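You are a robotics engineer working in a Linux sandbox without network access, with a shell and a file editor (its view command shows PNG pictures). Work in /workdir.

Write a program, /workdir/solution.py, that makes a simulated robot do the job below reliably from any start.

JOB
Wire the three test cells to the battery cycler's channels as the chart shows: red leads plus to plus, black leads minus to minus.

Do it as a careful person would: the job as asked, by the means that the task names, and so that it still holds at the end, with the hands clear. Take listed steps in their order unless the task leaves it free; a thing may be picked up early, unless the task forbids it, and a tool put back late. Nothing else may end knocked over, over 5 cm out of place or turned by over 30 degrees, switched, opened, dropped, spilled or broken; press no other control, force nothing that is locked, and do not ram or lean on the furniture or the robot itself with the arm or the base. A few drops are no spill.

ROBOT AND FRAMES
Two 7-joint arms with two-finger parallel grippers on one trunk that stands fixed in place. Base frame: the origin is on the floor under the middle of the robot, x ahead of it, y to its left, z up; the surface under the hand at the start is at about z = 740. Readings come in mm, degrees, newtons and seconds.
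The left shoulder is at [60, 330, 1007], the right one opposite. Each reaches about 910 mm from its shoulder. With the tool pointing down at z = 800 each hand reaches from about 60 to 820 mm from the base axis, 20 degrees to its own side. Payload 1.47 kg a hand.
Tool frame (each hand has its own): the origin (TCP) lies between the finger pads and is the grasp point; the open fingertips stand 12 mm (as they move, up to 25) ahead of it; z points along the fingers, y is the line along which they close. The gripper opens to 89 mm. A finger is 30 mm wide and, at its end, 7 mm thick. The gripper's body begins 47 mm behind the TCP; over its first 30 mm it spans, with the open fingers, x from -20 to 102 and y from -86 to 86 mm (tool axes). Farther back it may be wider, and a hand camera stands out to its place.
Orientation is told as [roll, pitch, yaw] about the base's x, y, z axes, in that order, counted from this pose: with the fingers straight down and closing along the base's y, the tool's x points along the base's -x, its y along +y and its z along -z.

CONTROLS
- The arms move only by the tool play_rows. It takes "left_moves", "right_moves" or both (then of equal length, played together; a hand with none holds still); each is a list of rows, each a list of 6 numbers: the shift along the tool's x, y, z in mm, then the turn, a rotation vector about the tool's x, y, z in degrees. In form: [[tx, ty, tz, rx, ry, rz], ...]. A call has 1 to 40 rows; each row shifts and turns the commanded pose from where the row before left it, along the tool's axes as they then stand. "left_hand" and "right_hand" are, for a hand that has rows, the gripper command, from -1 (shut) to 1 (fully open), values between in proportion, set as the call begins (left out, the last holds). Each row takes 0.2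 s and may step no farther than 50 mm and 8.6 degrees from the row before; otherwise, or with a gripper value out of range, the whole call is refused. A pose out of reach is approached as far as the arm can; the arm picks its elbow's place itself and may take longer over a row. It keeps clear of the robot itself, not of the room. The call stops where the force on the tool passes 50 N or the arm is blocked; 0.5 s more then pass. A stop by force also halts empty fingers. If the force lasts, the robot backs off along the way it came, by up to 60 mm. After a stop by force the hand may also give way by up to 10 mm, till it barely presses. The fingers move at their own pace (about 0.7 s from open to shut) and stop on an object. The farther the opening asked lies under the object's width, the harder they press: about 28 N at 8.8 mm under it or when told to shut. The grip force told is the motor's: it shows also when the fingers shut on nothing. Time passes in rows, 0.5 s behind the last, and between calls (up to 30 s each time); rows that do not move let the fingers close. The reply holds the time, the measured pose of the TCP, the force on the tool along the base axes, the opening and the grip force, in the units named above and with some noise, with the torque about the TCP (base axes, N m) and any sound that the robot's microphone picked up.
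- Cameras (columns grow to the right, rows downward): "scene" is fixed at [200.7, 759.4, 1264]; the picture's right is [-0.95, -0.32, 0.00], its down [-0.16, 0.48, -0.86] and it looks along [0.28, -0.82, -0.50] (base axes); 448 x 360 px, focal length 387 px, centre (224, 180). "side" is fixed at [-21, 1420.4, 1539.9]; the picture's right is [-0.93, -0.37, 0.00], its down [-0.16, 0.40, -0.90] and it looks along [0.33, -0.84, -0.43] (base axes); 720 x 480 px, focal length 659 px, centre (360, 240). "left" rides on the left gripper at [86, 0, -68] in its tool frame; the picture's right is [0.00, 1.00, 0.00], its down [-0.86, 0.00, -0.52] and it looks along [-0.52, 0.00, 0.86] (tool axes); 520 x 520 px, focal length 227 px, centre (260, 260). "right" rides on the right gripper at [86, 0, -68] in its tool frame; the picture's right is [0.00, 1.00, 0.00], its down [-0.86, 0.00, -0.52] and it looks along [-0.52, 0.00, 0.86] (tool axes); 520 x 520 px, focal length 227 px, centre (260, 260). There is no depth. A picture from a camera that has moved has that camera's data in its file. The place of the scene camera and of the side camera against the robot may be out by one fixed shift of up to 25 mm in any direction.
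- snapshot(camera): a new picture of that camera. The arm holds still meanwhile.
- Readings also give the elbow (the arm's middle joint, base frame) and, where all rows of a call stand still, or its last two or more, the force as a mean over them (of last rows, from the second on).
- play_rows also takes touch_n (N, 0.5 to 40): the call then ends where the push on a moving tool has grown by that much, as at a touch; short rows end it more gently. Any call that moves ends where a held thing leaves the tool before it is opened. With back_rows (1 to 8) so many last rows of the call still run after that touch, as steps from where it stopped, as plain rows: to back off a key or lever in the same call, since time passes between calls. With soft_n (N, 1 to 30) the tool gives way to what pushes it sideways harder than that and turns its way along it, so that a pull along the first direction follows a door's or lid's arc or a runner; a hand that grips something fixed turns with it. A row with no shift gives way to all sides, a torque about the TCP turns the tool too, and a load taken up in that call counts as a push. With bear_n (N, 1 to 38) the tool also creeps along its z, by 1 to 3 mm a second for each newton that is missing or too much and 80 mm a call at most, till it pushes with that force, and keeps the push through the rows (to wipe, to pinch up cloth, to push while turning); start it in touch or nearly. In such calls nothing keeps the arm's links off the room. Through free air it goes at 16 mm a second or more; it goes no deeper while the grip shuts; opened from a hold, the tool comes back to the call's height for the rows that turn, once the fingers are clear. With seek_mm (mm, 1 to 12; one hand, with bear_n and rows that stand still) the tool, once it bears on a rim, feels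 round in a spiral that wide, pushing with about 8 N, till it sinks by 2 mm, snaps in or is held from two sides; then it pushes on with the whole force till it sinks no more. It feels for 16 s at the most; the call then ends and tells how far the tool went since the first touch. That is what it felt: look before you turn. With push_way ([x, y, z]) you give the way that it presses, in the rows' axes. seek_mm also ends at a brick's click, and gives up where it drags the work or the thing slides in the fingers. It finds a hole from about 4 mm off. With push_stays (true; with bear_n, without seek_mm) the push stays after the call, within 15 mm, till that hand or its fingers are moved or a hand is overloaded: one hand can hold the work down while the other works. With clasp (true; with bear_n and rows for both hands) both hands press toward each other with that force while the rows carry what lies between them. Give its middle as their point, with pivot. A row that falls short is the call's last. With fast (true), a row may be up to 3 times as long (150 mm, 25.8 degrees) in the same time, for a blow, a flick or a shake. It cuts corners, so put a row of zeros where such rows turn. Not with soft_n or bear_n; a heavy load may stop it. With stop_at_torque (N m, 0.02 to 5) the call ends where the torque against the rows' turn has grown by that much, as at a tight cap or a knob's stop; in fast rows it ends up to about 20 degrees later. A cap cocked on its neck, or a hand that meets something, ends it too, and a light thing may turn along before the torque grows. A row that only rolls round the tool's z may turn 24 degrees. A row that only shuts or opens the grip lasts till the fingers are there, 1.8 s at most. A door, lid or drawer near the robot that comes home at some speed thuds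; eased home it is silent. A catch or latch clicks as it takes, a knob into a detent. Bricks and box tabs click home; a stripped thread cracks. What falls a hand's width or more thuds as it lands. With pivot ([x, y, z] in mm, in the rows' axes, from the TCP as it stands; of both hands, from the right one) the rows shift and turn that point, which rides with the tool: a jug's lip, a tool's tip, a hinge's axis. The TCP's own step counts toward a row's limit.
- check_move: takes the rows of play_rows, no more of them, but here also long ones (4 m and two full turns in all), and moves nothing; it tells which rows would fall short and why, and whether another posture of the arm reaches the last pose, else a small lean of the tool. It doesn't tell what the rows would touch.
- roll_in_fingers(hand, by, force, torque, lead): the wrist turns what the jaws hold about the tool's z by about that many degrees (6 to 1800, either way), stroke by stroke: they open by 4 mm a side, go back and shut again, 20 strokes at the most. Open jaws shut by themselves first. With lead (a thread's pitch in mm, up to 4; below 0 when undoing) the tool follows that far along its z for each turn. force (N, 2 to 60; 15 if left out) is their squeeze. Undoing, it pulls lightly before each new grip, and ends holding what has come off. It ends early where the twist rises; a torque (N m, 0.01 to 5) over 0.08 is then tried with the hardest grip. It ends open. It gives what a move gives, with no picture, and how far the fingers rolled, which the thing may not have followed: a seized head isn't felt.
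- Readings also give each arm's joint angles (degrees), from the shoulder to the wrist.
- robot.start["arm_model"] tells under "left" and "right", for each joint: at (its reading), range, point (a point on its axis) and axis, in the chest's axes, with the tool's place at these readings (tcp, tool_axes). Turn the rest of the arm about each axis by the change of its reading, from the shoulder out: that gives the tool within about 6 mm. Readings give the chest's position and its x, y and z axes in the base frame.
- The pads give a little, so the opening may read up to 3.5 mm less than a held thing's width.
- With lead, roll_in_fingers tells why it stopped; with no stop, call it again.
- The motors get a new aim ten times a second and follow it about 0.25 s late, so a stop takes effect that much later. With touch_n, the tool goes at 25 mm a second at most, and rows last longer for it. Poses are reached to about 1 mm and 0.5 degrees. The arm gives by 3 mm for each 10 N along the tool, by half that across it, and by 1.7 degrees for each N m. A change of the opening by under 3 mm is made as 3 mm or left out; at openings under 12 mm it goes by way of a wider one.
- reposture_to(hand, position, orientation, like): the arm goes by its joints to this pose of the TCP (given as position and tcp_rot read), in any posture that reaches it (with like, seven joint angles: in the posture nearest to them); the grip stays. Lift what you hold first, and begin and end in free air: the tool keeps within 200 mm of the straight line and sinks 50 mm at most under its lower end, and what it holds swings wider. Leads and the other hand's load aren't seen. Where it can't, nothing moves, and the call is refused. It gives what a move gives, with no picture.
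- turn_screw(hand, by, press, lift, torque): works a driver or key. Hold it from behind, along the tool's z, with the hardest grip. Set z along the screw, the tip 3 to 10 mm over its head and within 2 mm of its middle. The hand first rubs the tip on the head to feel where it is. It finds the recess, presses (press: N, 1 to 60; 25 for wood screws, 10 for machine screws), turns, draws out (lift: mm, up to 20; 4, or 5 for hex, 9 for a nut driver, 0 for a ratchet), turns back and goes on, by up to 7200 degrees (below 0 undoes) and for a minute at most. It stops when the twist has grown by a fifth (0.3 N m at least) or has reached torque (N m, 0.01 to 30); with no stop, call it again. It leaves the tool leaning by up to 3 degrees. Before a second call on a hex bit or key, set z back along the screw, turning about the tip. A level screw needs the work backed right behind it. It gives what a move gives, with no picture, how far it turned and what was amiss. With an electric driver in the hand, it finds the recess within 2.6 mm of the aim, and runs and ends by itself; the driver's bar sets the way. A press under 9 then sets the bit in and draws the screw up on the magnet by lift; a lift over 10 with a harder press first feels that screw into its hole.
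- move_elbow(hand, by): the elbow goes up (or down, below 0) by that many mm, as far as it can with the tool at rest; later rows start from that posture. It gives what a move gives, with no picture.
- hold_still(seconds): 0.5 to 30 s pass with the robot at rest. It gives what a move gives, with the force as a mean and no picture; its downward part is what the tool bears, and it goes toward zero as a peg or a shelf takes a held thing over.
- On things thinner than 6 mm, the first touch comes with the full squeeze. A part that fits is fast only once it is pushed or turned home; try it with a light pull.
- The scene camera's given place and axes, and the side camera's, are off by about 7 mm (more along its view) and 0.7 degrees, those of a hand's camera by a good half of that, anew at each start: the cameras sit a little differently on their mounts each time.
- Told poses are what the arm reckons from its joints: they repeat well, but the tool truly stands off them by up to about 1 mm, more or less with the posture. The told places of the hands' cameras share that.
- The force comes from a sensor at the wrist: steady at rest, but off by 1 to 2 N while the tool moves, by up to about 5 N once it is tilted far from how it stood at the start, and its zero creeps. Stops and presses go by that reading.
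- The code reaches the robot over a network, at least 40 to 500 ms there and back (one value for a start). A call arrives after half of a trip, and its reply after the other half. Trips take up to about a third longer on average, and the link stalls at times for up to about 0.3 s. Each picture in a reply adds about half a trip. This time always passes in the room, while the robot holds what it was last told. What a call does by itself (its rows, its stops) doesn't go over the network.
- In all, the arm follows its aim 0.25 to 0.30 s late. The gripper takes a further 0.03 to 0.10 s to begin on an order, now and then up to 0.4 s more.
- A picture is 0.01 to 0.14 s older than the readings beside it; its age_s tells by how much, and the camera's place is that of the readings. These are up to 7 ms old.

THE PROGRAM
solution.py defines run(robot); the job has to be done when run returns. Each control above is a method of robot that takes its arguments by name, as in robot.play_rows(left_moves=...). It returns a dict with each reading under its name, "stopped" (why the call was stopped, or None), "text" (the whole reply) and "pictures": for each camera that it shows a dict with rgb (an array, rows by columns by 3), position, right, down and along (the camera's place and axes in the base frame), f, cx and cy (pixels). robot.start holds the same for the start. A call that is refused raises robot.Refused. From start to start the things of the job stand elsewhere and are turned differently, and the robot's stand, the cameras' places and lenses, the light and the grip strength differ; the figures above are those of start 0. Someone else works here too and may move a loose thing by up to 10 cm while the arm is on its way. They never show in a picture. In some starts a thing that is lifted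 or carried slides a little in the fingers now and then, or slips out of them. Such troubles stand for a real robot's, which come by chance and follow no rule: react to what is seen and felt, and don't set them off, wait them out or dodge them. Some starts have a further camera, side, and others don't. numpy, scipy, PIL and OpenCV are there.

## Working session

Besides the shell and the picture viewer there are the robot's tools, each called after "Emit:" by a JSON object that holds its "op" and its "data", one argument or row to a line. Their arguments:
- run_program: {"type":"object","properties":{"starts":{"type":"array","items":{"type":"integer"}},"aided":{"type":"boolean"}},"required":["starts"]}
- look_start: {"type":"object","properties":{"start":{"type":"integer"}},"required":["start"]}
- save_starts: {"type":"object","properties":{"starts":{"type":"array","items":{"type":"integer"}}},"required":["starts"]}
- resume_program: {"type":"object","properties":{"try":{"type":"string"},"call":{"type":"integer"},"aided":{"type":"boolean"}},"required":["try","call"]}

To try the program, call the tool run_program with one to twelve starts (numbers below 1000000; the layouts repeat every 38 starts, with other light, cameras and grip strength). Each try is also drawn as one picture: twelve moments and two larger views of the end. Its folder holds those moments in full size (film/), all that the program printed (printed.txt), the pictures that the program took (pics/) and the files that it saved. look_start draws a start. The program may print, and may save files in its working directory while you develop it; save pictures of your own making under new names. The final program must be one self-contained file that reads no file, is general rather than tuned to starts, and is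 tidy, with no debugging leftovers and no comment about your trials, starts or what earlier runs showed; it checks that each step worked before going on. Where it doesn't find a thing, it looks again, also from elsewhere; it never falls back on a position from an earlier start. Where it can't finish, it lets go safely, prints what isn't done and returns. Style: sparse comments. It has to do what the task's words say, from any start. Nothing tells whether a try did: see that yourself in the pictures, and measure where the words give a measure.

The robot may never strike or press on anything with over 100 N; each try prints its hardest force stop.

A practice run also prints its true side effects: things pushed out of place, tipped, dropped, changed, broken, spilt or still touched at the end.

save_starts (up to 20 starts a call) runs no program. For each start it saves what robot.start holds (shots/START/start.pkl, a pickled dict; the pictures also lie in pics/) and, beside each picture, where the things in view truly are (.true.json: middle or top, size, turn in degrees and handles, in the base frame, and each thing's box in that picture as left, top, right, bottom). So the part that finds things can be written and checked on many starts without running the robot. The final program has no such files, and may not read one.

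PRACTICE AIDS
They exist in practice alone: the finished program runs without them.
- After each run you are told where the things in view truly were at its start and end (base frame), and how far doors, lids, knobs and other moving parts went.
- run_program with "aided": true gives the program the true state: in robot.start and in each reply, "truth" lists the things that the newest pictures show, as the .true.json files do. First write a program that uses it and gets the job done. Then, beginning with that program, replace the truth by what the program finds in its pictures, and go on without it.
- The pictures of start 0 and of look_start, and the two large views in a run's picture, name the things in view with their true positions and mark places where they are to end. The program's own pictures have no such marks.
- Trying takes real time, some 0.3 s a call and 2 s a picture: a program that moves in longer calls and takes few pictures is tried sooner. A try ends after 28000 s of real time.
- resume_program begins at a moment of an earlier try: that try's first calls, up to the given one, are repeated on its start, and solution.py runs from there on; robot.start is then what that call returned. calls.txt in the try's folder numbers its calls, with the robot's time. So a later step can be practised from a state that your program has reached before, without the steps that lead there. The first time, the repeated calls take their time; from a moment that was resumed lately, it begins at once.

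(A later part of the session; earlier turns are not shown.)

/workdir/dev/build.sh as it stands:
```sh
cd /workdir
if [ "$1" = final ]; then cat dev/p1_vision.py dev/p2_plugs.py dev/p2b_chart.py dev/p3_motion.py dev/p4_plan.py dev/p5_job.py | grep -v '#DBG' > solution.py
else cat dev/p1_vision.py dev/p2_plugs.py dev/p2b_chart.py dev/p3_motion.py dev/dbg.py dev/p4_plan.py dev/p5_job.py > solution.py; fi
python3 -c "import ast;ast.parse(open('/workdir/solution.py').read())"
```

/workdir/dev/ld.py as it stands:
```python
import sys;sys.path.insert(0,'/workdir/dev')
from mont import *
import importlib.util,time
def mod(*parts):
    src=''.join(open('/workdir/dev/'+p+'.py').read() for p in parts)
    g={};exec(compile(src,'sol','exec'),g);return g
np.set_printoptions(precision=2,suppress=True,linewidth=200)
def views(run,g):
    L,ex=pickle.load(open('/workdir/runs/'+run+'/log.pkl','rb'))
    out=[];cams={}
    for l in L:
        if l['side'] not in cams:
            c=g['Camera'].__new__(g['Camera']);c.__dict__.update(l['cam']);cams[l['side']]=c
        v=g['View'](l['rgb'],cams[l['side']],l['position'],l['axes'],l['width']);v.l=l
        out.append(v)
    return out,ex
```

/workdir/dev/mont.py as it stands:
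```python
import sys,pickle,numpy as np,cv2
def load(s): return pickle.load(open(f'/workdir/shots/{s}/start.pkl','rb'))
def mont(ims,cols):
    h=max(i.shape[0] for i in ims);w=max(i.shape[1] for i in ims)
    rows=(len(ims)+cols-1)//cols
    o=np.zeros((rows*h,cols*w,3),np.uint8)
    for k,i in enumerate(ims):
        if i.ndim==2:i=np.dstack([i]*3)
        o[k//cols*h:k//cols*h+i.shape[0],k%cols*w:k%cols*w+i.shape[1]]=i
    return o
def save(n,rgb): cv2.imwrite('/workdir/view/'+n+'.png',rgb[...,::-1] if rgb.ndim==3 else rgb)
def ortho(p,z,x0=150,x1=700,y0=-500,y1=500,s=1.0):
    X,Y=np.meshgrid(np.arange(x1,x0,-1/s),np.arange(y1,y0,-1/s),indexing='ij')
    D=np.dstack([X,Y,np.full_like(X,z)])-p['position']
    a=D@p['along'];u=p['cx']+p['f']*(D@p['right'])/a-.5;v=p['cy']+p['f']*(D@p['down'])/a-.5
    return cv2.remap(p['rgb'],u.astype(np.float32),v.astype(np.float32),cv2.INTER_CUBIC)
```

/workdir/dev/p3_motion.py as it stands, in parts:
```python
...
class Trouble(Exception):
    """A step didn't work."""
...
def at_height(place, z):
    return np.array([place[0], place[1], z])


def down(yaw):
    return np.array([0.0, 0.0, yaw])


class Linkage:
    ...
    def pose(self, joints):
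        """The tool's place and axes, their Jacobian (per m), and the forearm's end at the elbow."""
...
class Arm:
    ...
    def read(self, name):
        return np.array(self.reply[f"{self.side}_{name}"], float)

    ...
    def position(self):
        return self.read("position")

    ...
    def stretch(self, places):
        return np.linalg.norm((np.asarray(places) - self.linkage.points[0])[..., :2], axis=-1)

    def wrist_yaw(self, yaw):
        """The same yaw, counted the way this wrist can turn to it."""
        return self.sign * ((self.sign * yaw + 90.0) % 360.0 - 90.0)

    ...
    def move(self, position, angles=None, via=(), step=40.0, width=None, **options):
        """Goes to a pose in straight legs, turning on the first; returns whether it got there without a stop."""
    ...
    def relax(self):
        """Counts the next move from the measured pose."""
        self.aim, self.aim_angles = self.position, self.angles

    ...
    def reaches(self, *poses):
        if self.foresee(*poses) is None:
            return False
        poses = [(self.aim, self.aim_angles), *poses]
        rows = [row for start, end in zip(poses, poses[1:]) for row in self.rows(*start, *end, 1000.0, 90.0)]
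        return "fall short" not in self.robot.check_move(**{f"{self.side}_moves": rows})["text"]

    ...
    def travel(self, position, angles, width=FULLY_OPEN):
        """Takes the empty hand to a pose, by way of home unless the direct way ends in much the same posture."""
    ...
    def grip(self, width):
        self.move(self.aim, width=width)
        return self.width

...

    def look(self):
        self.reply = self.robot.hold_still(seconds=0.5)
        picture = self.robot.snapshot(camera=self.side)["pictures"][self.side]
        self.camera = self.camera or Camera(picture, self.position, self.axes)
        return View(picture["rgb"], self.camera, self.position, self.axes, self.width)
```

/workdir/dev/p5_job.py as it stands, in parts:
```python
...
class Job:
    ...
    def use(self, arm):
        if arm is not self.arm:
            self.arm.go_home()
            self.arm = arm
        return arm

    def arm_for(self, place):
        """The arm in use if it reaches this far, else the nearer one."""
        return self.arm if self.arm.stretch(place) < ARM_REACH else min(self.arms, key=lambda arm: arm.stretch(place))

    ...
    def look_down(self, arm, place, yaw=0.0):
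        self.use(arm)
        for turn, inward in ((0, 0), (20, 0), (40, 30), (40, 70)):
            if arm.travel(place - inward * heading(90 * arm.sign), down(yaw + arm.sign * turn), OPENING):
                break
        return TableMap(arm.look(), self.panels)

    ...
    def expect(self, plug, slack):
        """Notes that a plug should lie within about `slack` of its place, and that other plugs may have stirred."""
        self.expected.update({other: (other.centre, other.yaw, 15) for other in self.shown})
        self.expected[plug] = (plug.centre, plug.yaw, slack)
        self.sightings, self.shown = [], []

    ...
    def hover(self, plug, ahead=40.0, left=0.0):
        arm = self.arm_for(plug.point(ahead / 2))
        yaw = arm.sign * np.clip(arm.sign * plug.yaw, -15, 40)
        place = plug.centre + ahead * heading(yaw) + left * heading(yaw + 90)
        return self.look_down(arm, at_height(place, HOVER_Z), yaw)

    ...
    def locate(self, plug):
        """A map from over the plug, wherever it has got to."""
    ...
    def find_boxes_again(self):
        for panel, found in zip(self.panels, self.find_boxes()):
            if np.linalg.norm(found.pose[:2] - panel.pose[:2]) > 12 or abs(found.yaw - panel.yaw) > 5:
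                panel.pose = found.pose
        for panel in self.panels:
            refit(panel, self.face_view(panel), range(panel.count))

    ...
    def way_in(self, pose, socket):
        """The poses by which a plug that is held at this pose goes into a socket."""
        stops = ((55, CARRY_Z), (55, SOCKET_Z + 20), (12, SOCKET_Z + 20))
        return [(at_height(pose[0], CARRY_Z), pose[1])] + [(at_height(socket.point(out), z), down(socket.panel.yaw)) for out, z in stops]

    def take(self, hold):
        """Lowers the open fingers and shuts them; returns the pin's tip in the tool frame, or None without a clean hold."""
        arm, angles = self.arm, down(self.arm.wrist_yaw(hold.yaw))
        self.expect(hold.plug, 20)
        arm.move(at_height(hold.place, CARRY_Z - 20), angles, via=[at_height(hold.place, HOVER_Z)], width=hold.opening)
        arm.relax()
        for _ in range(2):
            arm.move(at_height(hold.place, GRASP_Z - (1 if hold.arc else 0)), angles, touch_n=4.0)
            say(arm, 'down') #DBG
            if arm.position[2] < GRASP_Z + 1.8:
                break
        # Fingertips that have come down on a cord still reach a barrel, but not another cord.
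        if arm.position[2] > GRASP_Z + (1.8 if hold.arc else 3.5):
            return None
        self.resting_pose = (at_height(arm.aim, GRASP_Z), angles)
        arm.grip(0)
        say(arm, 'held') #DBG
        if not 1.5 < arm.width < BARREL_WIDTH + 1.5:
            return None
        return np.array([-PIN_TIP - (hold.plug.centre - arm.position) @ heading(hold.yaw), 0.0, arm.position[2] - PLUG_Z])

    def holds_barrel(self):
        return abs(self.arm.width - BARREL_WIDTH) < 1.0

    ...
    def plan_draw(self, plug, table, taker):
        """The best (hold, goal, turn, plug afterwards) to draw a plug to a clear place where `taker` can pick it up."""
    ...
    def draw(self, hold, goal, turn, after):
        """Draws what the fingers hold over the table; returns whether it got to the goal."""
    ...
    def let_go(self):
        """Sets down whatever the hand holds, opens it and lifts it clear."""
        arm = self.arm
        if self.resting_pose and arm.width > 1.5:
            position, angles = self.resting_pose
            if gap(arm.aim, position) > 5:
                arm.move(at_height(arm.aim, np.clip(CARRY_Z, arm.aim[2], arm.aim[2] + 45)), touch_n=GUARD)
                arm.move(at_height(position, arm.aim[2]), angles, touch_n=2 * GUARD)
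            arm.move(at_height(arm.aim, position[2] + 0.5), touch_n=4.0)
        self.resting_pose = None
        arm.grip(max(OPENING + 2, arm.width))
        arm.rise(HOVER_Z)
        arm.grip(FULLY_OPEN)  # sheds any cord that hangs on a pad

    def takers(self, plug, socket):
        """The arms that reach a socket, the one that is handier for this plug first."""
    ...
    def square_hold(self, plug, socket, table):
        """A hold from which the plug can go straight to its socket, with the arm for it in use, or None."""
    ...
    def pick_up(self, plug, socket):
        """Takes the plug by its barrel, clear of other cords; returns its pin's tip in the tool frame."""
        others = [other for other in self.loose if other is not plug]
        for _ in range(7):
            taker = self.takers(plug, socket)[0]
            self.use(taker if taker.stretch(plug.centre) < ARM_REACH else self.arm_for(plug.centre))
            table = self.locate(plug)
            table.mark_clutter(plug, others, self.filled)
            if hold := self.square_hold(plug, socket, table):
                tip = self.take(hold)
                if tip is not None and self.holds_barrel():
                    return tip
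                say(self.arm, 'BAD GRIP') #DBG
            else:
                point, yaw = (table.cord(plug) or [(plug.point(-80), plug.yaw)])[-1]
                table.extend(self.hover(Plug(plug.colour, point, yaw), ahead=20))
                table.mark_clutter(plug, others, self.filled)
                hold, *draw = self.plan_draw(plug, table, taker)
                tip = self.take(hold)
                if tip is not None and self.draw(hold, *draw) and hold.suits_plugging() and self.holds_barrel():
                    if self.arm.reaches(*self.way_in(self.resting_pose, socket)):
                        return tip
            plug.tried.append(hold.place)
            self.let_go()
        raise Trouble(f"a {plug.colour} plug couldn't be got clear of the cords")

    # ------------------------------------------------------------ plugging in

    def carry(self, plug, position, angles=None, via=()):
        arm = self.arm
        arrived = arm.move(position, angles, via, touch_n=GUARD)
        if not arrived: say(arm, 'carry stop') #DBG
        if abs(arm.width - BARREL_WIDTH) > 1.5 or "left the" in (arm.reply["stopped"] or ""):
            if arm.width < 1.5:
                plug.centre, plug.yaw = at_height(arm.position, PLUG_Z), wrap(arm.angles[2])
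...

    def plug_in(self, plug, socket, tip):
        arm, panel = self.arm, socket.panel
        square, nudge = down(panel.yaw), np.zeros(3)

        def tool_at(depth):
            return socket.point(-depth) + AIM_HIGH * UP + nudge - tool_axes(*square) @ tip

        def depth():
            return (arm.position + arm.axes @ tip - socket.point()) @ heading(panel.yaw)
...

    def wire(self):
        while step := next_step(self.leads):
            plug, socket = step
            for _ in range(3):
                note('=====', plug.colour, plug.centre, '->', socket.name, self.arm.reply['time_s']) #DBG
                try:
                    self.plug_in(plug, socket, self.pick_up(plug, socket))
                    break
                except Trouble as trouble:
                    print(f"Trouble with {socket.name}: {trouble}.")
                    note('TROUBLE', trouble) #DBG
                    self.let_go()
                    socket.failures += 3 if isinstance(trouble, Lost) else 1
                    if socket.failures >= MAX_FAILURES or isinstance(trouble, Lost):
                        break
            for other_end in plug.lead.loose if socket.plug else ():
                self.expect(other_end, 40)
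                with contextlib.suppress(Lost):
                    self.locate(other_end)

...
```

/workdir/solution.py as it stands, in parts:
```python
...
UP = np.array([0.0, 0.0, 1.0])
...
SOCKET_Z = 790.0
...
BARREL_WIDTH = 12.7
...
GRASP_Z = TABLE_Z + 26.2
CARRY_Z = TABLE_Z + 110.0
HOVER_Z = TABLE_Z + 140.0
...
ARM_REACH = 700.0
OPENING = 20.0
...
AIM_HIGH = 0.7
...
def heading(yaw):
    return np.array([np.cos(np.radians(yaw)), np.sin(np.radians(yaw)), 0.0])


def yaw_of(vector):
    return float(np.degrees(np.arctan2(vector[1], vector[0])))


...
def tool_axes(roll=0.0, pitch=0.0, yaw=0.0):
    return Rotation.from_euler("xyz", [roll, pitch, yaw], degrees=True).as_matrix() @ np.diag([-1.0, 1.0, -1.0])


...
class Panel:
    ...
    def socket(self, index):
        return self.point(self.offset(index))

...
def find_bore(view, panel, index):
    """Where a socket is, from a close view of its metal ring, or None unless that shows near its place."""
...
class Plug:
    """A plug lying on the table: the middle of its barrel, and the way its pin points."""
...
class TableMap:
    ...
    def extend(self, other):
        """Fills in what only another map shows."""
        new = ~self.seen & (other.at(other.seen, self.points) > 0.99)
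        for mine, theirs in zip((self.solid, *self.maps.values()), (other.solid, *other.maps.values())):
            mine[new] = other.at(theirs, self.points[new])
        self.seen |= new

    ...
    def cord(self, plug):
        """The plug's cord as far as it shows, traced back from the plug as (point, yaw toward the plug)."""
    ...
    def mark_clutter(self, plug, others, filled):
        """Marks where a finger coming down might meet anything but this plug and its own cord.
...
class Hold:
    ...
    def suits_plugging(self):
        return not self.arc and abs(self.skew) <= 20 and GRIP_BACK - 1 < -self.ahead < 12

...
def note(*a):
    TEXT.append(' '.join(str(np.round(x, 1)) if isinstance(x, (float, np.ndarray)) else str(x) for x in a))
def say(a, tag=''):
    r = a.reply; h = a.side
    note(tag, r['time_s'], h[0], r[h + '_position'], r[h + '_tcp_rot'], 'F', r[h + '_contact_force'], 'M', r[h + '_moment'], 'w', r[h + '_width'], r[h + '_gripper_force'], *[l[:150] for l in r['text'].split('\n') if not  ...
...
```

View /workdir/view/a.png

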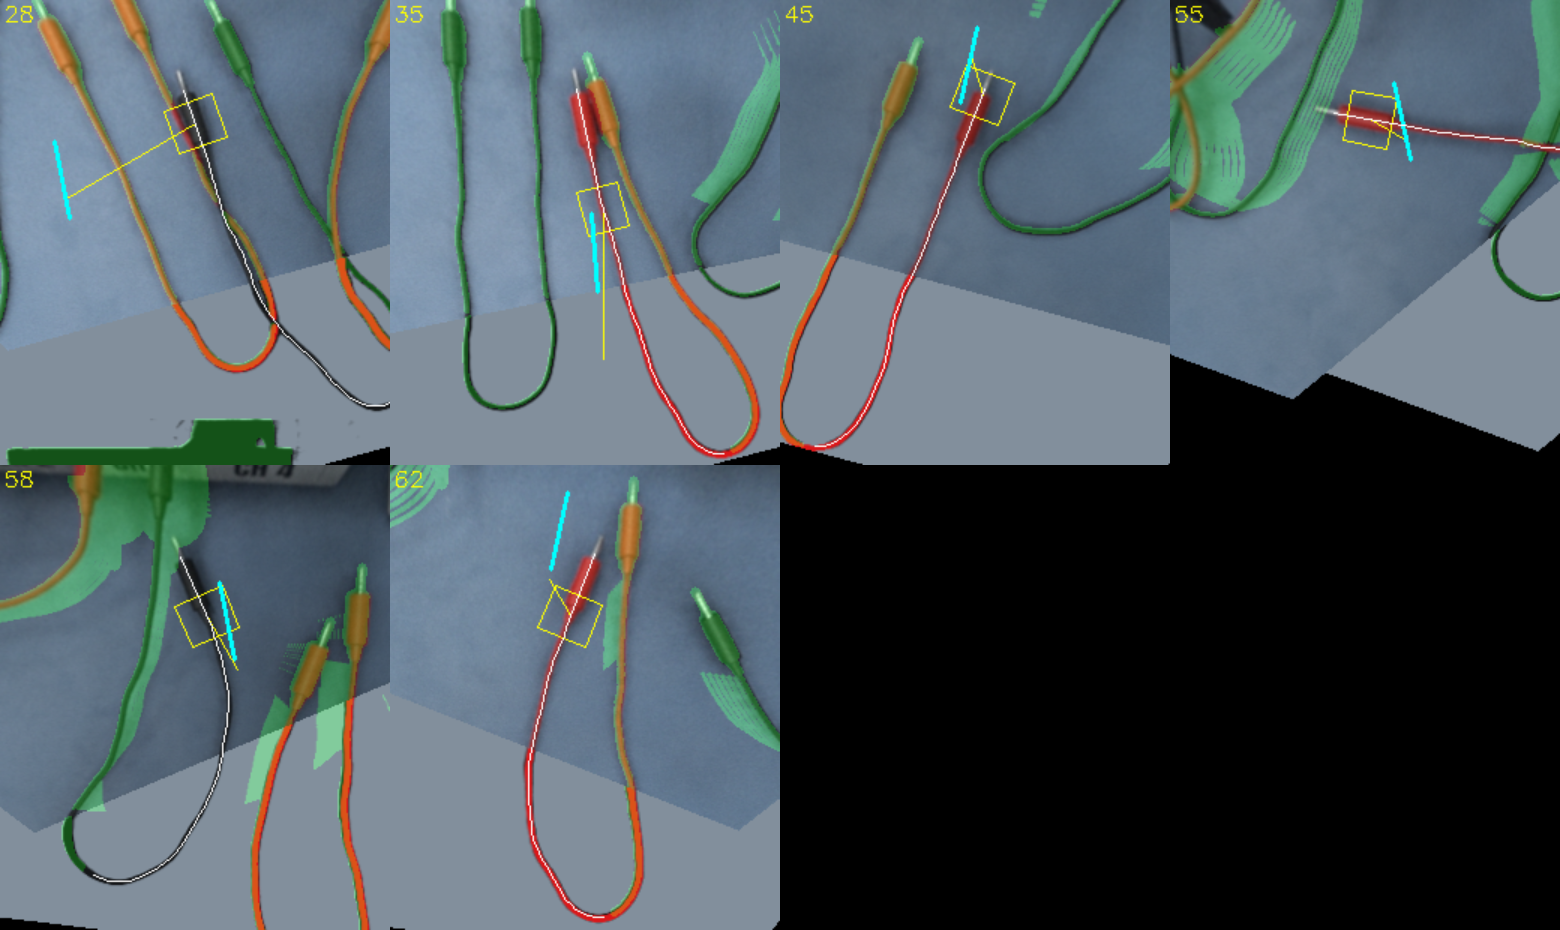

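```bash
cd /workdir/dev && cp p5_job.py p5_019.bak && python3 - <<'E'
s=open('p3_motion.py').read()
s=s.replace('''    def look(self):
''','''    def lower(self, position, angles=None):
        """Goes down to a place or till it touches something, the last of the way slowly."""
        if self.aim[2] > position[2] + 6:
            self.move(position + 5 * UP, angles, touch_n=4.0)
        self.move(position, angles, step=1.5, touch_n=4.0)

    def feel_for_hole(self):
        """Bears on what is ahead of the held pin and feels round till it sinks in."""
        self.reply = self.robot.play_rows(**{f"{self.side}_moves": [[0] * 6] * 2}, bear_n=12, seek_mm=7, push_way=[-1, 0, 0])
        self.relax()

    def look(self):
''')
open('p3_motion.py','w').write(s)

s=open('p5_job.py').read()
old=s[s.index("        for _ in range(2):\n            arm.move(at_height(hold.place, GRASP_Z - (1"):s.index("        # Fingertips that have come down")]
s=s.replace(old,"""        arm.lower(at_height(hold.place, GRASP_Z - (1 if hold.arc else 0)), angles)
        say(arm, 'down') #DBG
""")
s=s.replace("""            arm.move(at_height(arm.aim, position[2] + 0.5), touch_n=4.0)
""","""            arm.lower(at_height(arm.aim, position[2] + 0.5))
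""")
s=s.replace("""        for turn, inward in ((0, 0), (20, 0), (40, 30), (40, 70)):
            if arm.travel(place - inward * heading(90 * arm.sign), down(yaw + arm.sign * turn), OPENING):
""","""        inward = heading(yaw_of([450, 200 * arm.sign, 0] - place))
        for turn, shift in ((0, 0), (20, 0), (40, 30), (40, 70)):
            if arm.travel(place + shift * inward, down(yaw + arm.sign * turn), OPENING):
""")
old=s[s.index("    def plug_in(self"):s.index("    def wire(self):")]
new='''    def line_up(self, plug, socket, tip):
        """Carries the plug before its socket and measures that anew; returns where the tool is as the pin enters."""
        arm, panel = self.arm, socket.panel
        way, square = heading(panel.yaw), down(panel.yaw)
        mouth = at_height(socket.point(), SOCKET_Z + AIM_HIGH) - tool_axes(*square) @ tip
        self.carry(plug, at_height(arm.aim, CARRY_Z))
        self.carry(plug, mouth - 8 * way, square, via=[at_height(mouth - 18 * way, CARRY_Z), mouth - 16 * way])
        bore = find_bore(arm.look(), panel, socket.index)
        if bore is None:
            self.let_go()
            if socket.failures % 2:
                self.find_boxes_again()
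            raise Trouble(f"{socket.name} didn't show ahead of the pin")
        note('bore', bore - socket.point(), 'tip', tip) #DBG
        shift = at_height(bore - socket.point(), 0.0)
        panel.pose[:3] += shift
        return mouth + shift

    def push_home(self, mouth, way):
        """Pushes the plug on till it has snapped in and bears firmly; returns whether it did."""
        arm = self.arm
        snapped = "snap" in arm.reply["text"]
        for depth in (24, 27, 30, 33):
            free = arm.move(mouth + depth * way, step=3.0, touch_n=24.0)
            snapped |= "snap" in arm.reply["text"]
            push = -arm.read("contact_force") @ way
            say(arm, 'push %d %.1f' % (depth, (arm.position - mouth) @ way)) #DBG
            if not free or push > (10 if snapped else 26):
                break
        arm.move(arm.position, arm.angles)
        return snapped

    def plug_in(self, plug, socket, tip):
        def depth():
            return (arm.position - mouth) @ way

        arm, way, square = self.arm, heading(socket.panel.yaw), down(socket.panel.yaw)
        mouth = self.line_up(plug, socket, tip)
        arm.relax()
        arm.move(mouth - 5.5 * way, square, step=3.0)
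        arm.move(mouth + 9 * way, square, step=3.0, touch_n=11.0)
        say(arm, 'in %.1f' % depth()) #DBG
        if (first := depth()) < 5.5:
            arm.feel_for_hole()
            say(arm, 'seek %.1f' % depth()) #DBG
            mouth = arm.position - depth() * way
        for regrips in range(3 if depth() > 5.5 else 0):
            if regrips:
                arm.grip(BARREL_WIDTH + 5)  # a plug that sat askew in the fingers straightens in its socket
                arm.grip(0)
                say(arm, 'regrip %.1f' % depth()) #DBG
            if self.push_home(mouth, way):
                self.resting_pose, socket.plug = None, plug
                self.let_go()
                return
            if depth() < max(first + 3, 8):
                break
        arm.move(mouth - 14 * way, step=5.0)
        arm.look() #DBG
        raise Trouble(f"a plug didn't go home in {socket.name}")

'''
s=s.replace(old,new)
old=s[s.index("        for _ in range(7):\n            taker"):s.index("    # ------------------------------------------------------------ plugging in")]
new='''        for attempt in range(7):
            taker = self.takers(plug, socket)[0]
            self.use(taker if taker.stretch(plug.centre) < ARM_REACH else self.arm_for(plug.centre))
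            table = self.locate(plug)
            table.mark_clutter(plug, others, self.filled)
            # A plug that keeps missing may lie tilted by its cord, so it is first laid down somewhere else.
            lies_well = attempt > 0 or socket.failures < 2
            if lies_well and (hold := self.square_hold(plug, socket, table)):
                tip = self.take(hold)
                if tip is not None and self.holds_barrel():
                    return tip
                say(self.arm, 'BAD GRIP') #DBG
            else:
                point, yaw = (table.cord(plug) or [(plug.point(-80), plug.yaw)])[-1]
                table.extend(self.hover(Plug(plug.colour, point, yaw), ahead=20))
                table.mark_clutter(plug, others, self.filled)
                hold, *draw = self.plan_draw(plug, table, taker)
                tip = self.take(hold)
                if tip is not None and self.draw(hold, *draw) and lies_well and hold.suits_plugging() and self.holds_barrel():
                    if self.arm.reaches(*self.way_in(self.resting_pose, socket)):
                        return tip
            plug.tried.append(hold.place)
            self.let_go()
        raise Trouble(f"a {plug.colour} plug couldn't be got clear of the cords")

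'''
s=s.replace(old,new)
open('p5_job.py','w').write(s)
E
cat > tilt.py <<'E'

# ---- experiment: tilted grasps
_take = Job.take
_rng = np.random.default_rng(1)
TILTS = [5, -5, 8, -8, 11, -11, 3, -3, 14, -14, 6, -6]
def _take2(self, hold):
    if _sys._getframe(1).f_locals.get('draw') or not hold.suits_plugging() or hasattr(hold.plug, 'tilted'): return _take(self, hold)
    hold.plug.tilted = True
    p = TILTS[(len(self.filled) + int(self.panels[0].pose[0])) % 12]
    arm, angles = self.arm, down(self.arm.wrist_yaw(hold.yaw))
    self.expect(hold.plug, 20)
    lift = 15 * np.sin(np.radians(abs(p))); back = 19.7 * np.sin(np.radians(p)) * heading(hold.yaw)
    arm.move(at_height(hold.place + back, CARRY_Z - 20), angles + [0, p, 0], via=[at_height(hold.place, HOVER_Z)], width=hold.opening)
    arm.lower(at_height(hold.place + back, GRASP_Z + lift))
    self.resting_pose = (at_height(arm.aim, GRASP_Z), angles)
    arm.grip(0)
    note('TILT', p)
    say(arm, 'held')
    arm.move(arm.aim + 20 * UP); arm.move(arm.aim, angles)
    return np.array([-39.0, 0, 19.7 + lift])
Job.take = _take2
E
sh build.sh; cat tilt.py >> ../solution.py
```

```text
(no output)
```

Emit:
{"op": "run_program", "data": {
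  "starts": [6,9,40,46],
  "aided": true
}}

```text
start 6: the program ran to its end; ended at 1186 s after 698 calls; force stops 0; side effects: none; picture: runs/020_start6/film.png
truly, at the start (base frame, mm): red test lead middle [374.0, 496.0, 743.0]; red banana plug middle [517.0, 458.0, 746.0], turned -115.0 degrees; red banana plug middle [495.0, 411.0, 746.0], turned -115.0 degrees; black test lead middle [349.0, 273.0, 743.0]; black banana plug middle [497.0, 284.0, 746.0], turned -96.0 degrees; black banana plug middle [492.0, 232.0, 746.0], turned -96.0 degrees; red test lead middle [363.0, 111.0, 743.0]; red banana plug middle [502.0, 163.0, 746.0], turned -80.0 degrees; red banana plug middle [511.0, 112.0, 746.0], turned -80.0 degrees; black test lead middle [372.0, -5.0, 743.0]; black banana plug middle [506.0, 60.0, 746.0], turned -73.0 degrees; black banana plug middle [519.0, 10.0, 746.0], turned -78.0 degrees; red test lead middle [364.0, -77.0, 744.0]; red banana plug middle [510.0, -70.0, 746.0], turned -91.0 degrees; red banana plug middle [508.0, -119.0, 746.0], turned -99.0 degrees; black test lead middle [397.0, -177.0, 743.0]
truly, at the end (base frame, mm): red test lead middle [472.0, 326.0, 763.0]; red banana plug middle [587.0, 240.0, 790.0], turned -90.0 degrees; red banana plug middle [611.0, 378.0, 790.0], turned -93.0 degrees; black test lead middle [459.0, 286.0, 761.0]; black banana plug middle [608.0, 340.0, 790.0], turned -93.0 degrees; black banana plug middle [587.0, 202.0, 790.0], turned -90.0 degrees; red test lead middle [499.0, 276.0, 773.0]; red banana plug middle [615.0, 453.0, 790.0], turned -93.0 degrees; red banana plug middle [588.0, 88.0, 790.0], turned -90.0 degrees; black test lead middle [506.0, 237.0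, 775.0]; black banana plug middle [588.0, 50.0, 790.0], turned -90.0 degrees; black banana plug middle [613.0, 416.0, 790.0], turned -93.0 degrees; red test lead middle [463.0, -95.0, 763.0]; red banana plug middle [589.0, 12.0, 790.0], turned -90.0 degrees; red banana plug middle [604.0, -208.0, 790.0], turned -99.0 degrees; black test lead middle [459.0, -136.0, 763.0]
Trouble with cell B +: a plug didn't go home in cell B +.
Trouble with cell B -: cell B - didn't show ahead of the pin.
Trouble with CH 3 +: CH 3 + didn't show ahead of the pin.
Trouble with CH 1 +: a plug didn't go home in CH 1 +.
Trouble with CH 4 +: CH 4 + didn't show ahead of the pin.
Trouble with cell D -: a plug didn't go home in cell D -.
Trouble with CH 4 -: CH 4 - didn't show ahead of the pin.
Trouble with cell D +: a plug didn't go home in cell D +.
All three cells are wired.
shifts 3 alarms 0 bad 0 pics 98 margin 79

start 9: the program ran to its end; ended at 2174 s after 1301 calls; force stops 0; side effects: none; picture: runs/020_start9/film.png
truly, at the start (base frame, mm): red test lead middle [336.0, 268.0, 743.0]; red banana plug middle [484.0, 277.0, 746.0], turned -97.0 degrees; red banana plug middle [478.0, 225.0, 746.0], turned -97.0 degrees; black test lead middle [314.0, 164.0, 743.0]; black banana plug middle [462.0, 143.0, 746.0], turned -108.0 degrees; black banana plug middle [445.0, 94.0, 746.0], turned -108.0 degrees; red test lead middle [308.0, -29.0, 743.0]; red banana plug middle [453.0, 27.0, 746.0], turned -82.0 degrees; red banana plug middle [450.0, -31.0, 746.0], turned -75.0 degrees; black test lead middle [305.0, -53.0, 745.0]; black banana plug middle [445.0, -71.0, 747.0], turned -107.0 degrees; black banana plug middle [444.0, -120.0, 746.0], turned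 -111.0 degrees; red test lead middle [298.0, -258.0, 743.0]; red banana plug middle [432.0, -193.0, 746.0], turned -74.0 degrees; red banana plug middle [446.0, -243.0, 746.0], turned -74.0 degrees; black test lead middle [387.0, -453.0, 743.0]
truly, at the end (base frame, mm): red test lead middle [399.0, 139.0, 762.0]; red banana plug middle [550.0, 103.0, 790.0], turned -91.0 degrees; red banana plug middle [506.0, 216.0, 790.0], turned -82.0 degrees; black test lead middle [392.0, 98.0, 761.0]; black banana plug middle [512.0, 178.0, 790.0], turned -82.0 degrees; black banana plug middle [549.0, 65.0, 790.0], turned -90.0 degrees; red test lead middle [418.0, 136.0, 776.0]; red banana plug middle [494.0, 291.0, 790.0], turned -82.0 degrees; red banana plug middle [547.0, -49.0, 790.0], turned -91.0 degrees; black test lead middle [437.0, 82.0, 786.0]; black banana plug middle [548.0, -87.0, 790.0], turned -91.0 degrees; black banana plug middle [501.0, 253.0, 790.0], turned 100.0 degrees; red test lead middle [414.0, -281.0, 754.0]; red banana plug middle [461.0, -105.0, 747.0], turned -28.0 degrees; red banana plug middle [586.0, -357.0, 790.0], turned -89.0 degrees; black test lead middle [456.0, -295.0, 765.0]
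Trouble with CH 3 -: a plug didn't go home in CH 3 -.
Trouble with cell B +: cell B + didn't show ahead of the pin.
Trouble with cell B -: a plug didn't go home in cell B -.
Trouble with cell B -: a plug didn't go home in cell B -.
Trouble with CH 1 -: a plug didn't go home in CH 1 -.
Trouble with cell A -: a plug didn't go home in cell A -.
Trouble with cell A -: a black lead caught on something.
Trouble with cell A -: a black lead caught on something.
Trouble with CH 4 +: CH 4 + didn't show ahead of the pin.
Trouble with CH 4 +: a red lead caught on something.
Trouble with CH 4 +: a red lead caught on something.
Trouble with cell D +: a plug didn't go home in cell D +.
Trouble with CH 4 -: a black lead caught on something.
Trouble with CH 4 -: a black lead caught on something.
Trouble with CH 4 -: a black lead caught on something.
Trouble with CH 4 +: a red lead caught on something.
Trouble with CH 4 +: a red lead caught on something.
Trouble with CH 4 +: CH 4 + didn't show ahead of the pin.
Not done: no plug in CH 4 +.
shifts 21 alarms 2 bad 0 pics 171 margin 96

start 40: the program ran to its end; ended at 3247 s after 2025 calls; force stops 0; side effects: none; picture: runs/020_start40/film.png
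truly, at the start (base frame, mm): red test lead middle [368.0, 336.0, 743.0]; red banana plug middle [483.0, 430.0, 746.0], turned -61.0 degrees; red banana plug middle [509.0, 384.0, 746.0], turned -61.0 degrees; black test lead middle [401.0, 249.0, 743.0]; black banana plug middle [535.0, 312.0, 746.0], turned -75.0 degrees; black banana plug middle [549.0, 262.0, 746.0], turned -75.0 degrees; red test lead middle [376.0, 73.0, 743.0]; red banana plug middle [484.0, 175.0, 746.0], turned -54.0 degrees; red banana plug middle [501.0, 146.0, 746.0], turned -54.0 degrees; black test lead middle [383.0, 36.0, 745.0]; black banana plug middle [534.0, 57.0, 746.0], turned -90.0 degrees; black banana plug middle [524.0, 6.0, 746.0], turned -94.0 degrees; red test lead middle [414.0, -45.0, 743.0]; red banana plug middle [562.0, -47.0, 746.0], turned -101.0 degrees; red banana plug middle [552.0, -98.0, 746.0], turned -101.0 degrees; black test lead middle [341.0, -195.0, 743.0]
truly, at the end (base frame, mm): red test lead middle [469.0, 330.0, 763.0]; red banana plug middle [599.0, 264.0, 790.0], turned -97.0 degrees; red banana plug middle [602.0, 382.0, 790.0], turned -94.0 degrees; black test lead middle [456.0, 294.0, 760.0]; black banana plug middle [600.0, 344.0, 790.0], turned -94.0 degrees; black banana plug middle [594.0, 227.0, 790.0], turned -97.0 degrees; red test lead middle [494.0, 286.0, 774.0]; red banana plug middle [579.0, 114.0, 790.0], turned -97.0 degrees; red banana plug middle [607.0, 457.0, 790.0], turned 86.0 degrees; black test lead middle [480.0, 306.0, 763.0]; black banana plug middle [519.0, 125.0, 748.0], turned -148.0 degrees; black banana plug middle [605.0, 420.0, 790.0], turned -94.0 degrees; red test lead middle [459.0, -70.0, 761.0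]; red banana plug middle [571.0, 38.0, 790.0], turned -97.0 degrees; red banana plug middle [609.0, -186.0, 790.0], turned -100.0 degrees; black test lead middle [453.0, -114.0, 763.0]
Trouble with CH 3 -: a plug didn't go home in CH 3 -.
Trouble with CH 3 -: a plug didn't go home in CH 3 -.
Trouble with CH 3 -: a black plug can't be reached.
Trouble with cell D -: a plug didn't go home in cell D -.
Trouble with cell B +: a plug didn't go home in cell B +.
Trouble with cell B -: a plug didn't go home in cell B -.
Trouble with CH 1 -: CH 1 - didn't show ahead of the pin.
Trouble with CH 1 +: a plug didn't go home in CH 1 +.
Trouble with cell A +: cell A + didn't show ahead of the pin.
Trouble with cell A +: a plug didn't go home in cell A +.
Trouble with CH 4 +: a plug didn't go home in CH 4 +.
Trouble with cell D +: a plug didn't go home in cell D +.
Trouble with CH 3 -: a black lead caught on something.
Trouble with CH 3 -: a black plug wasn't found.
The plug has come out of CH 3 +.
The plug has come out of CH 1 +.
The plug has come out of CH 4 -.
The plug has come out of CH 1 -.
Trouble with CH 4 -: a black plug wasn't found.
Trouble with CH 1 +: a red plug wasn't found.
Trouble with CH 1 -: a black plug wasn't found.
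Trouble with CH 4 -: a black plug wasn't found.
Trouble with CH 1 +: a red plug wasn't found.
Trouble with CH 3 +: a red plug wasn't found.
Trouble with CH 1 -: a black plug wasn't found.
Trouble with CH 3 +: a red plug wasn't found.
Not done: no plug in CH 3 +, CH 1 +, CH 4 -, CH 3 -, CH 1 -.
shifts 10 alarms 1 bad 0 pics 416 margin 28

start 46: the program ran to its end; ended at 4156 s after 2512 calls; force stops 0; side effects: none; picture: runs/020_start46/film.png
truly, at the start (base frame, mm): red test lead middle [314.0, 185.0, 743.0]; red banana plug middle [456.0, 237.0, 746.0], turned -81.0 degrees; red banana plug middle [460.0, 183.0, 746.0], turned -77.0 degrees; black test lead middle [397.0, 177.0, 743.0]; black banana plug middle [538.0, 224.0, 746.0], turned -81.0 degrees; black banana plug middle [545.0, 172.0, 746.0], turned -81.0 degrees; red test lead middle [362.0, 97.0, 743.0]; red banana plug middle [514.0, 108.0, 746.0], turned -95.0 degrees; red banana plug middle [501.0, 80.0, 747.0], turned -83.0 degrees; black test lead middle [413.0, 31.0, 743.0]; black banana plug middle [557.0, -12.0, 746.0], turned -114.0 degrees; black banana plug middle [532.0, -58.0, 746.0], turned -118.0 degrees; red test lead middle [424.0, -242.0, 743.0]; red banana plug middle [542.0, -150.0, 746.0], turned -62.0 degrees; red banana plug middle [566.0, -196.0, 746.0], turned -62.0 degrees; black test lead middle [354.0, -345.0, 743.0]
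truly, at the end (base frame, mm): red test lead middle [448.0, 124.0, 764.0]; red banana plug middle [512.0, 229.0, 790.0], turned -66.0 degrees; red banana plug middle [615.0, 155.0, 790.0], turned -92.0 degrees; black test lead middle [446.0, 102.0, 761.0]; black banana plug middle [528.0, 195.0, 790.0], turned -66.0 degrees; black banana plug middle [613.0, 118.0, 790.0], turned -92.0 degrees; red test lead middle [466.0, 170.0, 796.0]; red banana plug middle [609.0, 4.0, 790.0], turned -92.0 degrees; red banana plug middle [479.0, 297.0, 790.0], turned -66.0 degrees; black test lead middle [467.0, 127.0, 806.0]; black banana plug middle [608.0, -34.0, 790.0], turned -92.0 degrees; black banana plug middle [409.0, 218.0, 764.0], turned -18.0 degrees; red test lead middle [453.0, -233.0, 753.0]; red banana plug middle [517.0, -50.0, 747.0], turned -37.0 degrees; red banana plug middle [618.0, -307.0, 790.0], turned -83.0 degrees; black test lead middle [458.0, -308.0, 752.0]
Trouble with CH 3 -: a plug didn't go home in CH 3 -.
Trouble with cell B -: a plug didn't go home in cell B -.
Trouble with cell A -: a plug didn't go home in cell A -.
Trouble with cell A -: a plug didn't go home in cell A -.
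Trouble with cell A -: a black plug wasn't found.
Trouble with cell D -: a plug didn't go home in cell D -.
Trouble with cell D +: cell D + didn't show ahead of the pin.
Trouble with CH 4 +: CH 4 + didn't show ahead of the pin.
Trouble with CH 4 +: a red lead caught on something.
Trouble with CH 4 +: a red lead caught on something.
Trouble with CH 4 -: a black lead caught on something.
Trouble with CH 4 -: a black lead caught on something.
Trouble with CH 4 -: a black lead caught on something.
Trouble with CH 4 -: a black lead caught on something.
Trouble with CH 4 -: a black lead caught on something.
Trouble with CH 4 -: a black lead caught on something.
Trouble with CH 4 +: a red lead caught on something.
Trouble with CH 4 +: a red lead caught on something.
Trouble with CH 4 +: a red lead caught on something.
Trouble with cell A -: a black plug wasn't found.
The plug has come out of CH 3 +.
The plug has come out of CH 3 -.
The plug has come out of cell A +.
The plug has come out of cell B +.
Trouble with CH 3 -: a black plug wasn't found.
Trouble with cell B +: a red plug wasn't found.
Trouble with CH 3 +: a red plug wasn't found.
Trouble with cell A +: a red plug wasn't found.
Trouble with CH 3 -: a black plug wasn't found.
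Trouble with CH 3 +: a red plug wasn't found.
Trouble with cell B +: a red plug wasn't found.
Trouble with cell A +: a red plug wasn't found.
The plug has come out of cell B -.
Trouble with cell B -: a black plug wasn't found.
Trouble with cell B -: a black plug wasn't found.
Not done: no plug in CH 4 +, CH 3 +, cell A +, cell B +, CH 4 -, CH 3 -, cell A -, cell B -.
shifts 24 alarms 0 bad 0 pics 537 margin 90
```

```bash
cd /workdir && cat > dev/t34.py <<'E'
from ld import *
import re
run=sys.argv[1]
L,ex=pickle.load(open('/workdir/runs/'+run+'/log.pkl','rb'))
last={}
for i,l in enumerate(L):
    for x in l['truth'] or []:
        if 'banana' in x['name'] or 'lead' in x['name']: continue
        k=x['name']+str(int(np.sign(x['centre'][1]-ex[1][1])) if 'holder' in x['name'] else '')
        c=np.array([*x['centre'][:2],x['yaw']])
        if k not in last or np.abs(c-last[k]).max()>1.5: print(i,l['tag'],round(l['t']),k,c); last[k]=c
E
python3 dev/t34.py 020_start9 | head -40; grep -n "=====\|TROUBLE\|^in \|^push\|^seek\|^regrip\|TILT\|carry" runs/020_start9/notes.txt | sed -E 's/ M \[[^]]*\]//; s/stopped in row ([0-9]+) \([a-z ]+\): /STOP /; s/the force on the tool changed.*/touch/' | cut -c1-170 | head -90
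```

```text
32:===== black [ 501.1 -363.9  746.5] -> cell D - 118.8
35:TILT 3
39:in 7.1 147.2 r [566.5, -395.8, 809.5] [0.2, 0.2, 1.1] F [-3.1, 1.2, -1.8] w 12.9 28.0
40:push 24 15.5 149.3 r [574.9, -395.7, 809.6] [0.1, 1.0, 1.1] F [0.7, 0.3, -2.8] w 12.9 27.8 STOP touch
41:regrip 15.0 153.0 r [574.4, -395.6, 809.4] [0.0, 0.6, 0.9] F [0.2, 0.3, -0.1] w 12.9 28.2
42:push 24 16.6 154.3 r [576.0, -395.5, 810.0] [0.2, 1.5, 1.1] F [-14.5, 0.9, 0.3] w 12.9 27.5
43:push 27 20.9 155.5 r [580.3, -395.6, 810.0] [0.2, 1.4, 1.1] F [-12.0, 1.0, -1.1] w 12.9 27.7 heard: snap
45:===== black [441.6 -69.7 746.5] -> CH 3 - 163.5
48:TILT -3
52:in 5.1 195.7 r [537.6, -101.0, 811.7] [0.1, -0.1, 3.2] F [0.5, 0.1, 0.1] w 12.9 27.7 STOP touch
53:seek 10.6 198.7 r [543.1, -100.6, 813.5] [-1.1, 1.2, 3.5] F [0.1, -0.3, 0.0] w 12.9 27.4 the right tool went since the first touch: [5.6, 0.2, 1.8] STOP it sank and be
54:push 24 10.9 200.5 r [543.4, -100.4, 813.7] [-1.6, 1.7, 3.6] F [-3.3, -1.1, 1.2] w 12.9 27.7 STOP touch
55:regrip 11.7 203.8 r [544.2, -100.4, 813.3] [-1.1, 1.4, 3.6] F [0.2, 0.0, 0.0] w 0.0 22.7
56:push 24 24.3 205.6 r [556.8, -100.2, 812.6] [-1.1, 1.5, 3.6] F [-1.0, -0.5, -0.3] w 0.0 23.0
57:push 27 24.4 206.5 r [556.9, -100.2, 812.6] [-1.2, 1.6, 3.7] F [-7.1, -1.7, 0.6] w 0.0 22.0
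58:push 30 24.4 207.7 r [556.9, -100.2, 812.6] [-1.3, 1.7, 3.7] F [-14.0, -5.0, 3.3] w 0.0 22.5
59:push 33 24.4 208.8 r [556.9, -100.2, 812.6] [-1.3, 1.7, 3.8] F [-22.4, -7.9, 7.9] w 0.0 22.3
60:regrip 24.3 212.5 r [556.8, -100.0, 812.7] [-0.8, 1.3, 3.8] F [0.4, -0.1, 0.1] w 0.0 22.5
61:push 24 24.2 213.5 r [556.7, -100.1, 812.6] [-0.8, 1.3, 3.8] F [0.6, 0.0, 0.2] w 0.0 23.0
62:push 27 24.5 214.4 r [556.9, -99.9, 812.6] [-0.8, 1.4, 3.9] F [-6.8, -2.3, 2.7] w 0.0 21.9
63:push 30 24.5 215.6 r [556.9, -99.9, 812.5] [-0.9, 1.5, 3.9] F [-13.9, -4.6, 5.5] w 0.0 22.5
64:push 33 24.5 216.8 r [556.9, -99.8, 812.5] [-1.0, 1.6, 3.9] F [-21.3, -8.2, 8.6] w 0.0 22.1
66:TROUBLE a plug didn't go home in CH 3 -
67:===== black [442.1 -70.6 746.5] -> CH 3 - 226.5
81:in 6.8 272.6 r [539.7, -101.2, 810.3] [-0.1, 0.4, 3.3] F [-4.7, -0.6, 0.4] w 12.9 28.0
82:push 24 18.9 274.5 r [551.8, -100.2, 810.6] [-0.2, 0.6, 3.3] F [-9.7, -2.2, 2.2] w 12.9 27.7 heard: snap
83:push 27 19.0 275.5 r [551.9, -100.1, 810.7] [-0.3, 0.8, 3.3] F [-16.9, -4.9, 5.6] w 12.9 28.0
85:===== red [474.6 225.4 746.5] -> cell B + 282.5
89:TILT 14
92:TROUBLE cell B + didn't show ahead of the pin
93:===== red [474.  226.  746.5] -> cell B + 324.6
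100:in 7.2 347.4 l [526.1, 234.0, 810.2] [0.1, 0.4, -2.3] F [-5.0, 0.7, -0.1] w 12.9 28.1
101:push 24 19.0 349.3 l [537.9, 233.5, 810.2] [0.2, 0.7, -2.3] F [-11.2, 2.8, 2.7] w 12.9 28.1 heard: snap
103:===== black [457.5 144.6 746.5] -> cell B - 356.8
106:TILT -14
110:in 3.6 385.1 l [520.5, 196.2, 813.9] [0.1, 0.7, -2.7] F [-10.2, 0.7, 2.6] w 12.9 27.2
111:seek 24.3 395.4 l [541.4, 199.2, 819.6] [-1.2, 0.3, -2.8] F [-1.1, -0.5, -0.2] w 12.9 27.5 the left tool went since the first touch: [21.0, 3.1, 5.6] STOP it sank and
112:push 24 24.3 396.4 l [541.4, 199.2, 819.6] [-1.2, 0.3, -2.8] F [-0.8, -0.4, -0.4] w 12.9 27.8
113:push 27 24.6 397.4 l [541.7, 198.7, 819.1] [-1.1, 0.6, -2.8] F [-7.9, 0.9, 1.8] w 12.9 27.7
114:push 30 24.6 398.3 l [541.7, 198.7, 819.0] [-1.0, 0.7, -2.8] F [-15.5, 2.4, 5.7] w 12.9 28.1
115:push 33 24.7 399.3 l [541.8, 198.7, 819.1] [-1.0, 1.0, -2.9] F [-23.2, 4.5, 9.5] w 12.9 27.5
116:regrip 24.7 402.7 l [541.8, 199.1, 818.8] [-0.9, 1.1, -2.8] F [-2.8, 0.6, 0.6] w 0.0 21.7
117:push 24 24.5 403.7 l [541.6, 199.0, 820.0] [-1.0, 1.0, -2.9] F [-1.1, -0.9, -0.2] w 0.0 23.2
118:push 27 24.5 404.6 l [541.6, 198.9, 818.9] [-0.9, 1.3, -2.9] F [-7.3, 0.6, 1.9] w 0.0 21.9
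119:push 30 24.5 405.6 l [541.6, 198.9, 819.0] [-0.8, 1.4, -2.9] F [-12.3, 1.1, 5.1] w 0.0 21.8
120:push 33 24.6 406.6 l [541.7, 198.9, 819.0] [-0.7, 1.6, -3.0] F [-19.6, 2.9, 8.4] w 0.0 22.5
121:regrip 24.5 410.0 l [541.6, 199.1, 819.0] [-0.7, 1.6, -2.9] F [-0.4, -0.7, 0.1] w 0.0 22.9
122:push 24 24.5 411.0 l [541.6, 199.1, 819.0] [-0.7, 1.7, -2.9] F [-0.4, -0.7, 0.2] w 0.0 22.5
123:push 27 24.6 411.9 l [541.7, 199.0, 818.8] [-0.7, 1.8, -2.9] F [-5.8, 0.8, 2.3] w 0.0 22.1
124:push 30 24.6 412.9 l [541.7, 199.0, 818.8] [-0.7, 2.1, -3.0] F [-11.5, 0.7, 3.2] w 0.0 22.2
125:push 33 24.7 413.9 l [541.8, 199.0, 818.9] [-0.5, 2.4, -3.0] F [-20.1, 4.1, 7.1] w 0.0 22.1
127:TROUBLE a plug didn't go home in cell B -
128:===== black [457.1 144.7 746.5] -> cell B - 422.6
144:in 1.7 477.8 l [519.4, 196.6, 811.5] [0.1, 0.0, -2.4] F [-0.8, -0.2, 0.1] w 12.9 28.2 STOP touch
145:seek 7.0 486.8 l [524.8, 197.4, 813.7] [0.1, 3.1, -3.6] F [-1.6, -0.9, -0.4] w 12.9 28.1 the left tool went since the first touch: [5.4, 0.6, 2.0] STOP it sank and be
146:push 24 8.6 488.5 l [526.3, 196.5, 812.2] [0.1, 3.5, -3.8] F [2.8, -2.4, -4.9] w 12.9 27.9 STOP touch
147:regrip 8.6 492.2 l [526.3, 196.5, 812.2] [0.2, 3.4, -3.7] F [-0.7, -0.6, -0.5] w 0.0 22.7
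148:push 24 23.7 494.2 l [541.5, 197.6, 814.9] [0.2, 3.5, -3.7] F [-0.3, -0.6, -0.4] w 0.0 22.5
149:push 27 24.2 495.1 l [542.0, 197.4, 814.7] [0.3, 3.6, -3.8] F [-5.9, 0.3, 1.8] w 0.0 23.2
150:push 30 24.2 496.1 l [542.0, 197.4, 814.7] [0.4, 3.8, -3.8] F [-11.9, 1.2, 4.6] w 0.0 22.4
151:push 33 24.2 497.1 l [542.0, 197.4, 814.8] [0.5, 4.0, -3.8] F [-19.6, 3.1, 7.8] w 0.0 21.7
152:regrip 23.4 500.3 l [541.2, 198.3, 815.6] [0.7, 3.6, -3.6] F [-0.5, -0.7, -0.3] w 0.0 23.0
153:push 24 23.6 501.3 l [541.4, 197.3, 815.5] [0.7, 3.6, -3.6] F [-0.5, -0.6, -0.1] w 0.0 22.6
154:push 27 24.5 502.2 l [542.3, 197.4, 815.4] [0.8, 3.8, -3.6] F [-7.4, 1.1, 2.8] w 0.0 22.4
155:push 30 24.5 503.2 l [542.3, 197.4, 815.4] [0.8, 3.9, -3.7] F [-13.0, 1.5, 5.1] w 0.0 22.3
156:push 33 24.5 504.1 l [542.3, 197.4, 815.4] [0.9, 4.1, -3.7] F [-21.0, 3.4, 8.3] w 0.0 22.1
158:TROUBLE a plug didn't go home in cell B -
159:===== black [484.  177.  746.5] -> cell B - 513.3
174:in 6.1 564.9 l [524.5, 195.7, 811.1] [0.1, 0.0, -2.3] F [-8.9, 1.0, 3.4] w 12.9 27.3
175:push 24 15.8 566.7 l [534.2, 194.4, 809.0] [0.2, 0.7, -2.5] F [-18.6, 1.8, 3.8] w 12.9 27.8
176:push 27 18.9 567.6 l [537.2, 193.2, 808.8] [0.1, 0.7, -2.4] F [-16.1, -0.2, 0.5] w 12.9 27.7
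177:push 30 22.0 568.6 l [540.3, 193.2, 808.6] [0.1, 0.7, -2.5] F [-16.4, 0.1, 1.9] w 12.9 27.7 heard: snap
179:===== black [443.6  87.  746.5] -> CH 1 - 576.3
182:TILT -6
186:in 2.9 603.5 l [526.7, 50.7, 811.8] [0.1, 0.1, 3.0] F [-1.2, -0.4, -0.5] w 12.9 27.5 STOP touch
187:seek 8.6 608.5 l [532.3, 51.2, 816.5] [0.8, 1.0, 3.4] F [-0.7, -0.6, 0.0] w 12.9 28.1 the left tool went since the first touch: [5.4, 0.3, 5.3] STOP it sank and bears
188:push 24 9.3 610.4 l [533.0, 51.2, 816.8] [1.1, 1.5, 3.3] F [-3.0, -0.3, 0.2] w 12.9 28.2 STOP touch
189:regrip 9.7 613.8 l [533.4, 51.7, 816.6] [0.7, 1.0, 3.3] F [-0.3, -0.7, -0.3] w 0.0 22.1
190:push 24 23.6 615.5 l [547.3, 52.2, 815.9] [0.7, 1.1, 3.3] F [0.0, -0.6, -0.1] w 0.0 23.2
191:push 27 24.8 616.5 l [548.5, 51.7, 815.9] [0.8, 1.2, 3.2] F [-4.4, 0.3, 0.9] w 0.0 21.7
192:push 30 24.9 617.6 l [548.6, 51.4, 815.7] [0.9, 1.3, 3.2] F [-10.6, 2.6, 3.5] w 0.0 21.5
193:push 33 24.9 618.8 l [548.6, 51.5, 815.8] [1.0, 1.5, 3.1] F [-15.7, 3.4, 3.9] w 0.0 21.6
194:regrip 24.8 622.1 l [548.5, 51.4, 815.7] [0.7, 1.0, 3.3] F [0.0, -0.4, -0.3] w 0.0 22.5
195:push 24 24.6 623.0 l [548.3, 52.5, 815.7] [0.7, 1.0, 3.3] F [-0.1, -0.4, -0.3] w 0.0 22.5
196:push 27 24.9 624.0 l [548.6, 52.1, 816.0] [0.8, 1.2, 3.2] F [-5.3, 1.2, 0.8] w 0.0 22.7
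197:push 30 25.1 625.1 l [548.8, 51.9, 815.7] [0.9, 1.3, 3.2] F [-11.2, 2.5, 3.3] w 0.0 22.2
198:push 33 25.1 626.3 l [548.8, 51.9, 815.7] [1.0, 1.5, 3.1] F [-17.0, 3.8, 5.5] w 0.0 22.4
200:TROUBLE a plug didn't go home in CH 1 -
201:===== black [443.7  86.7 746.5] -> CH 1 - 634.8
216:in 6.7 683.8 l [530.6, 51.9, 810.0] [0.1, 0.3, 3.1] F [-6.0, 1.6, 0.2] w 12.9 28.3
```

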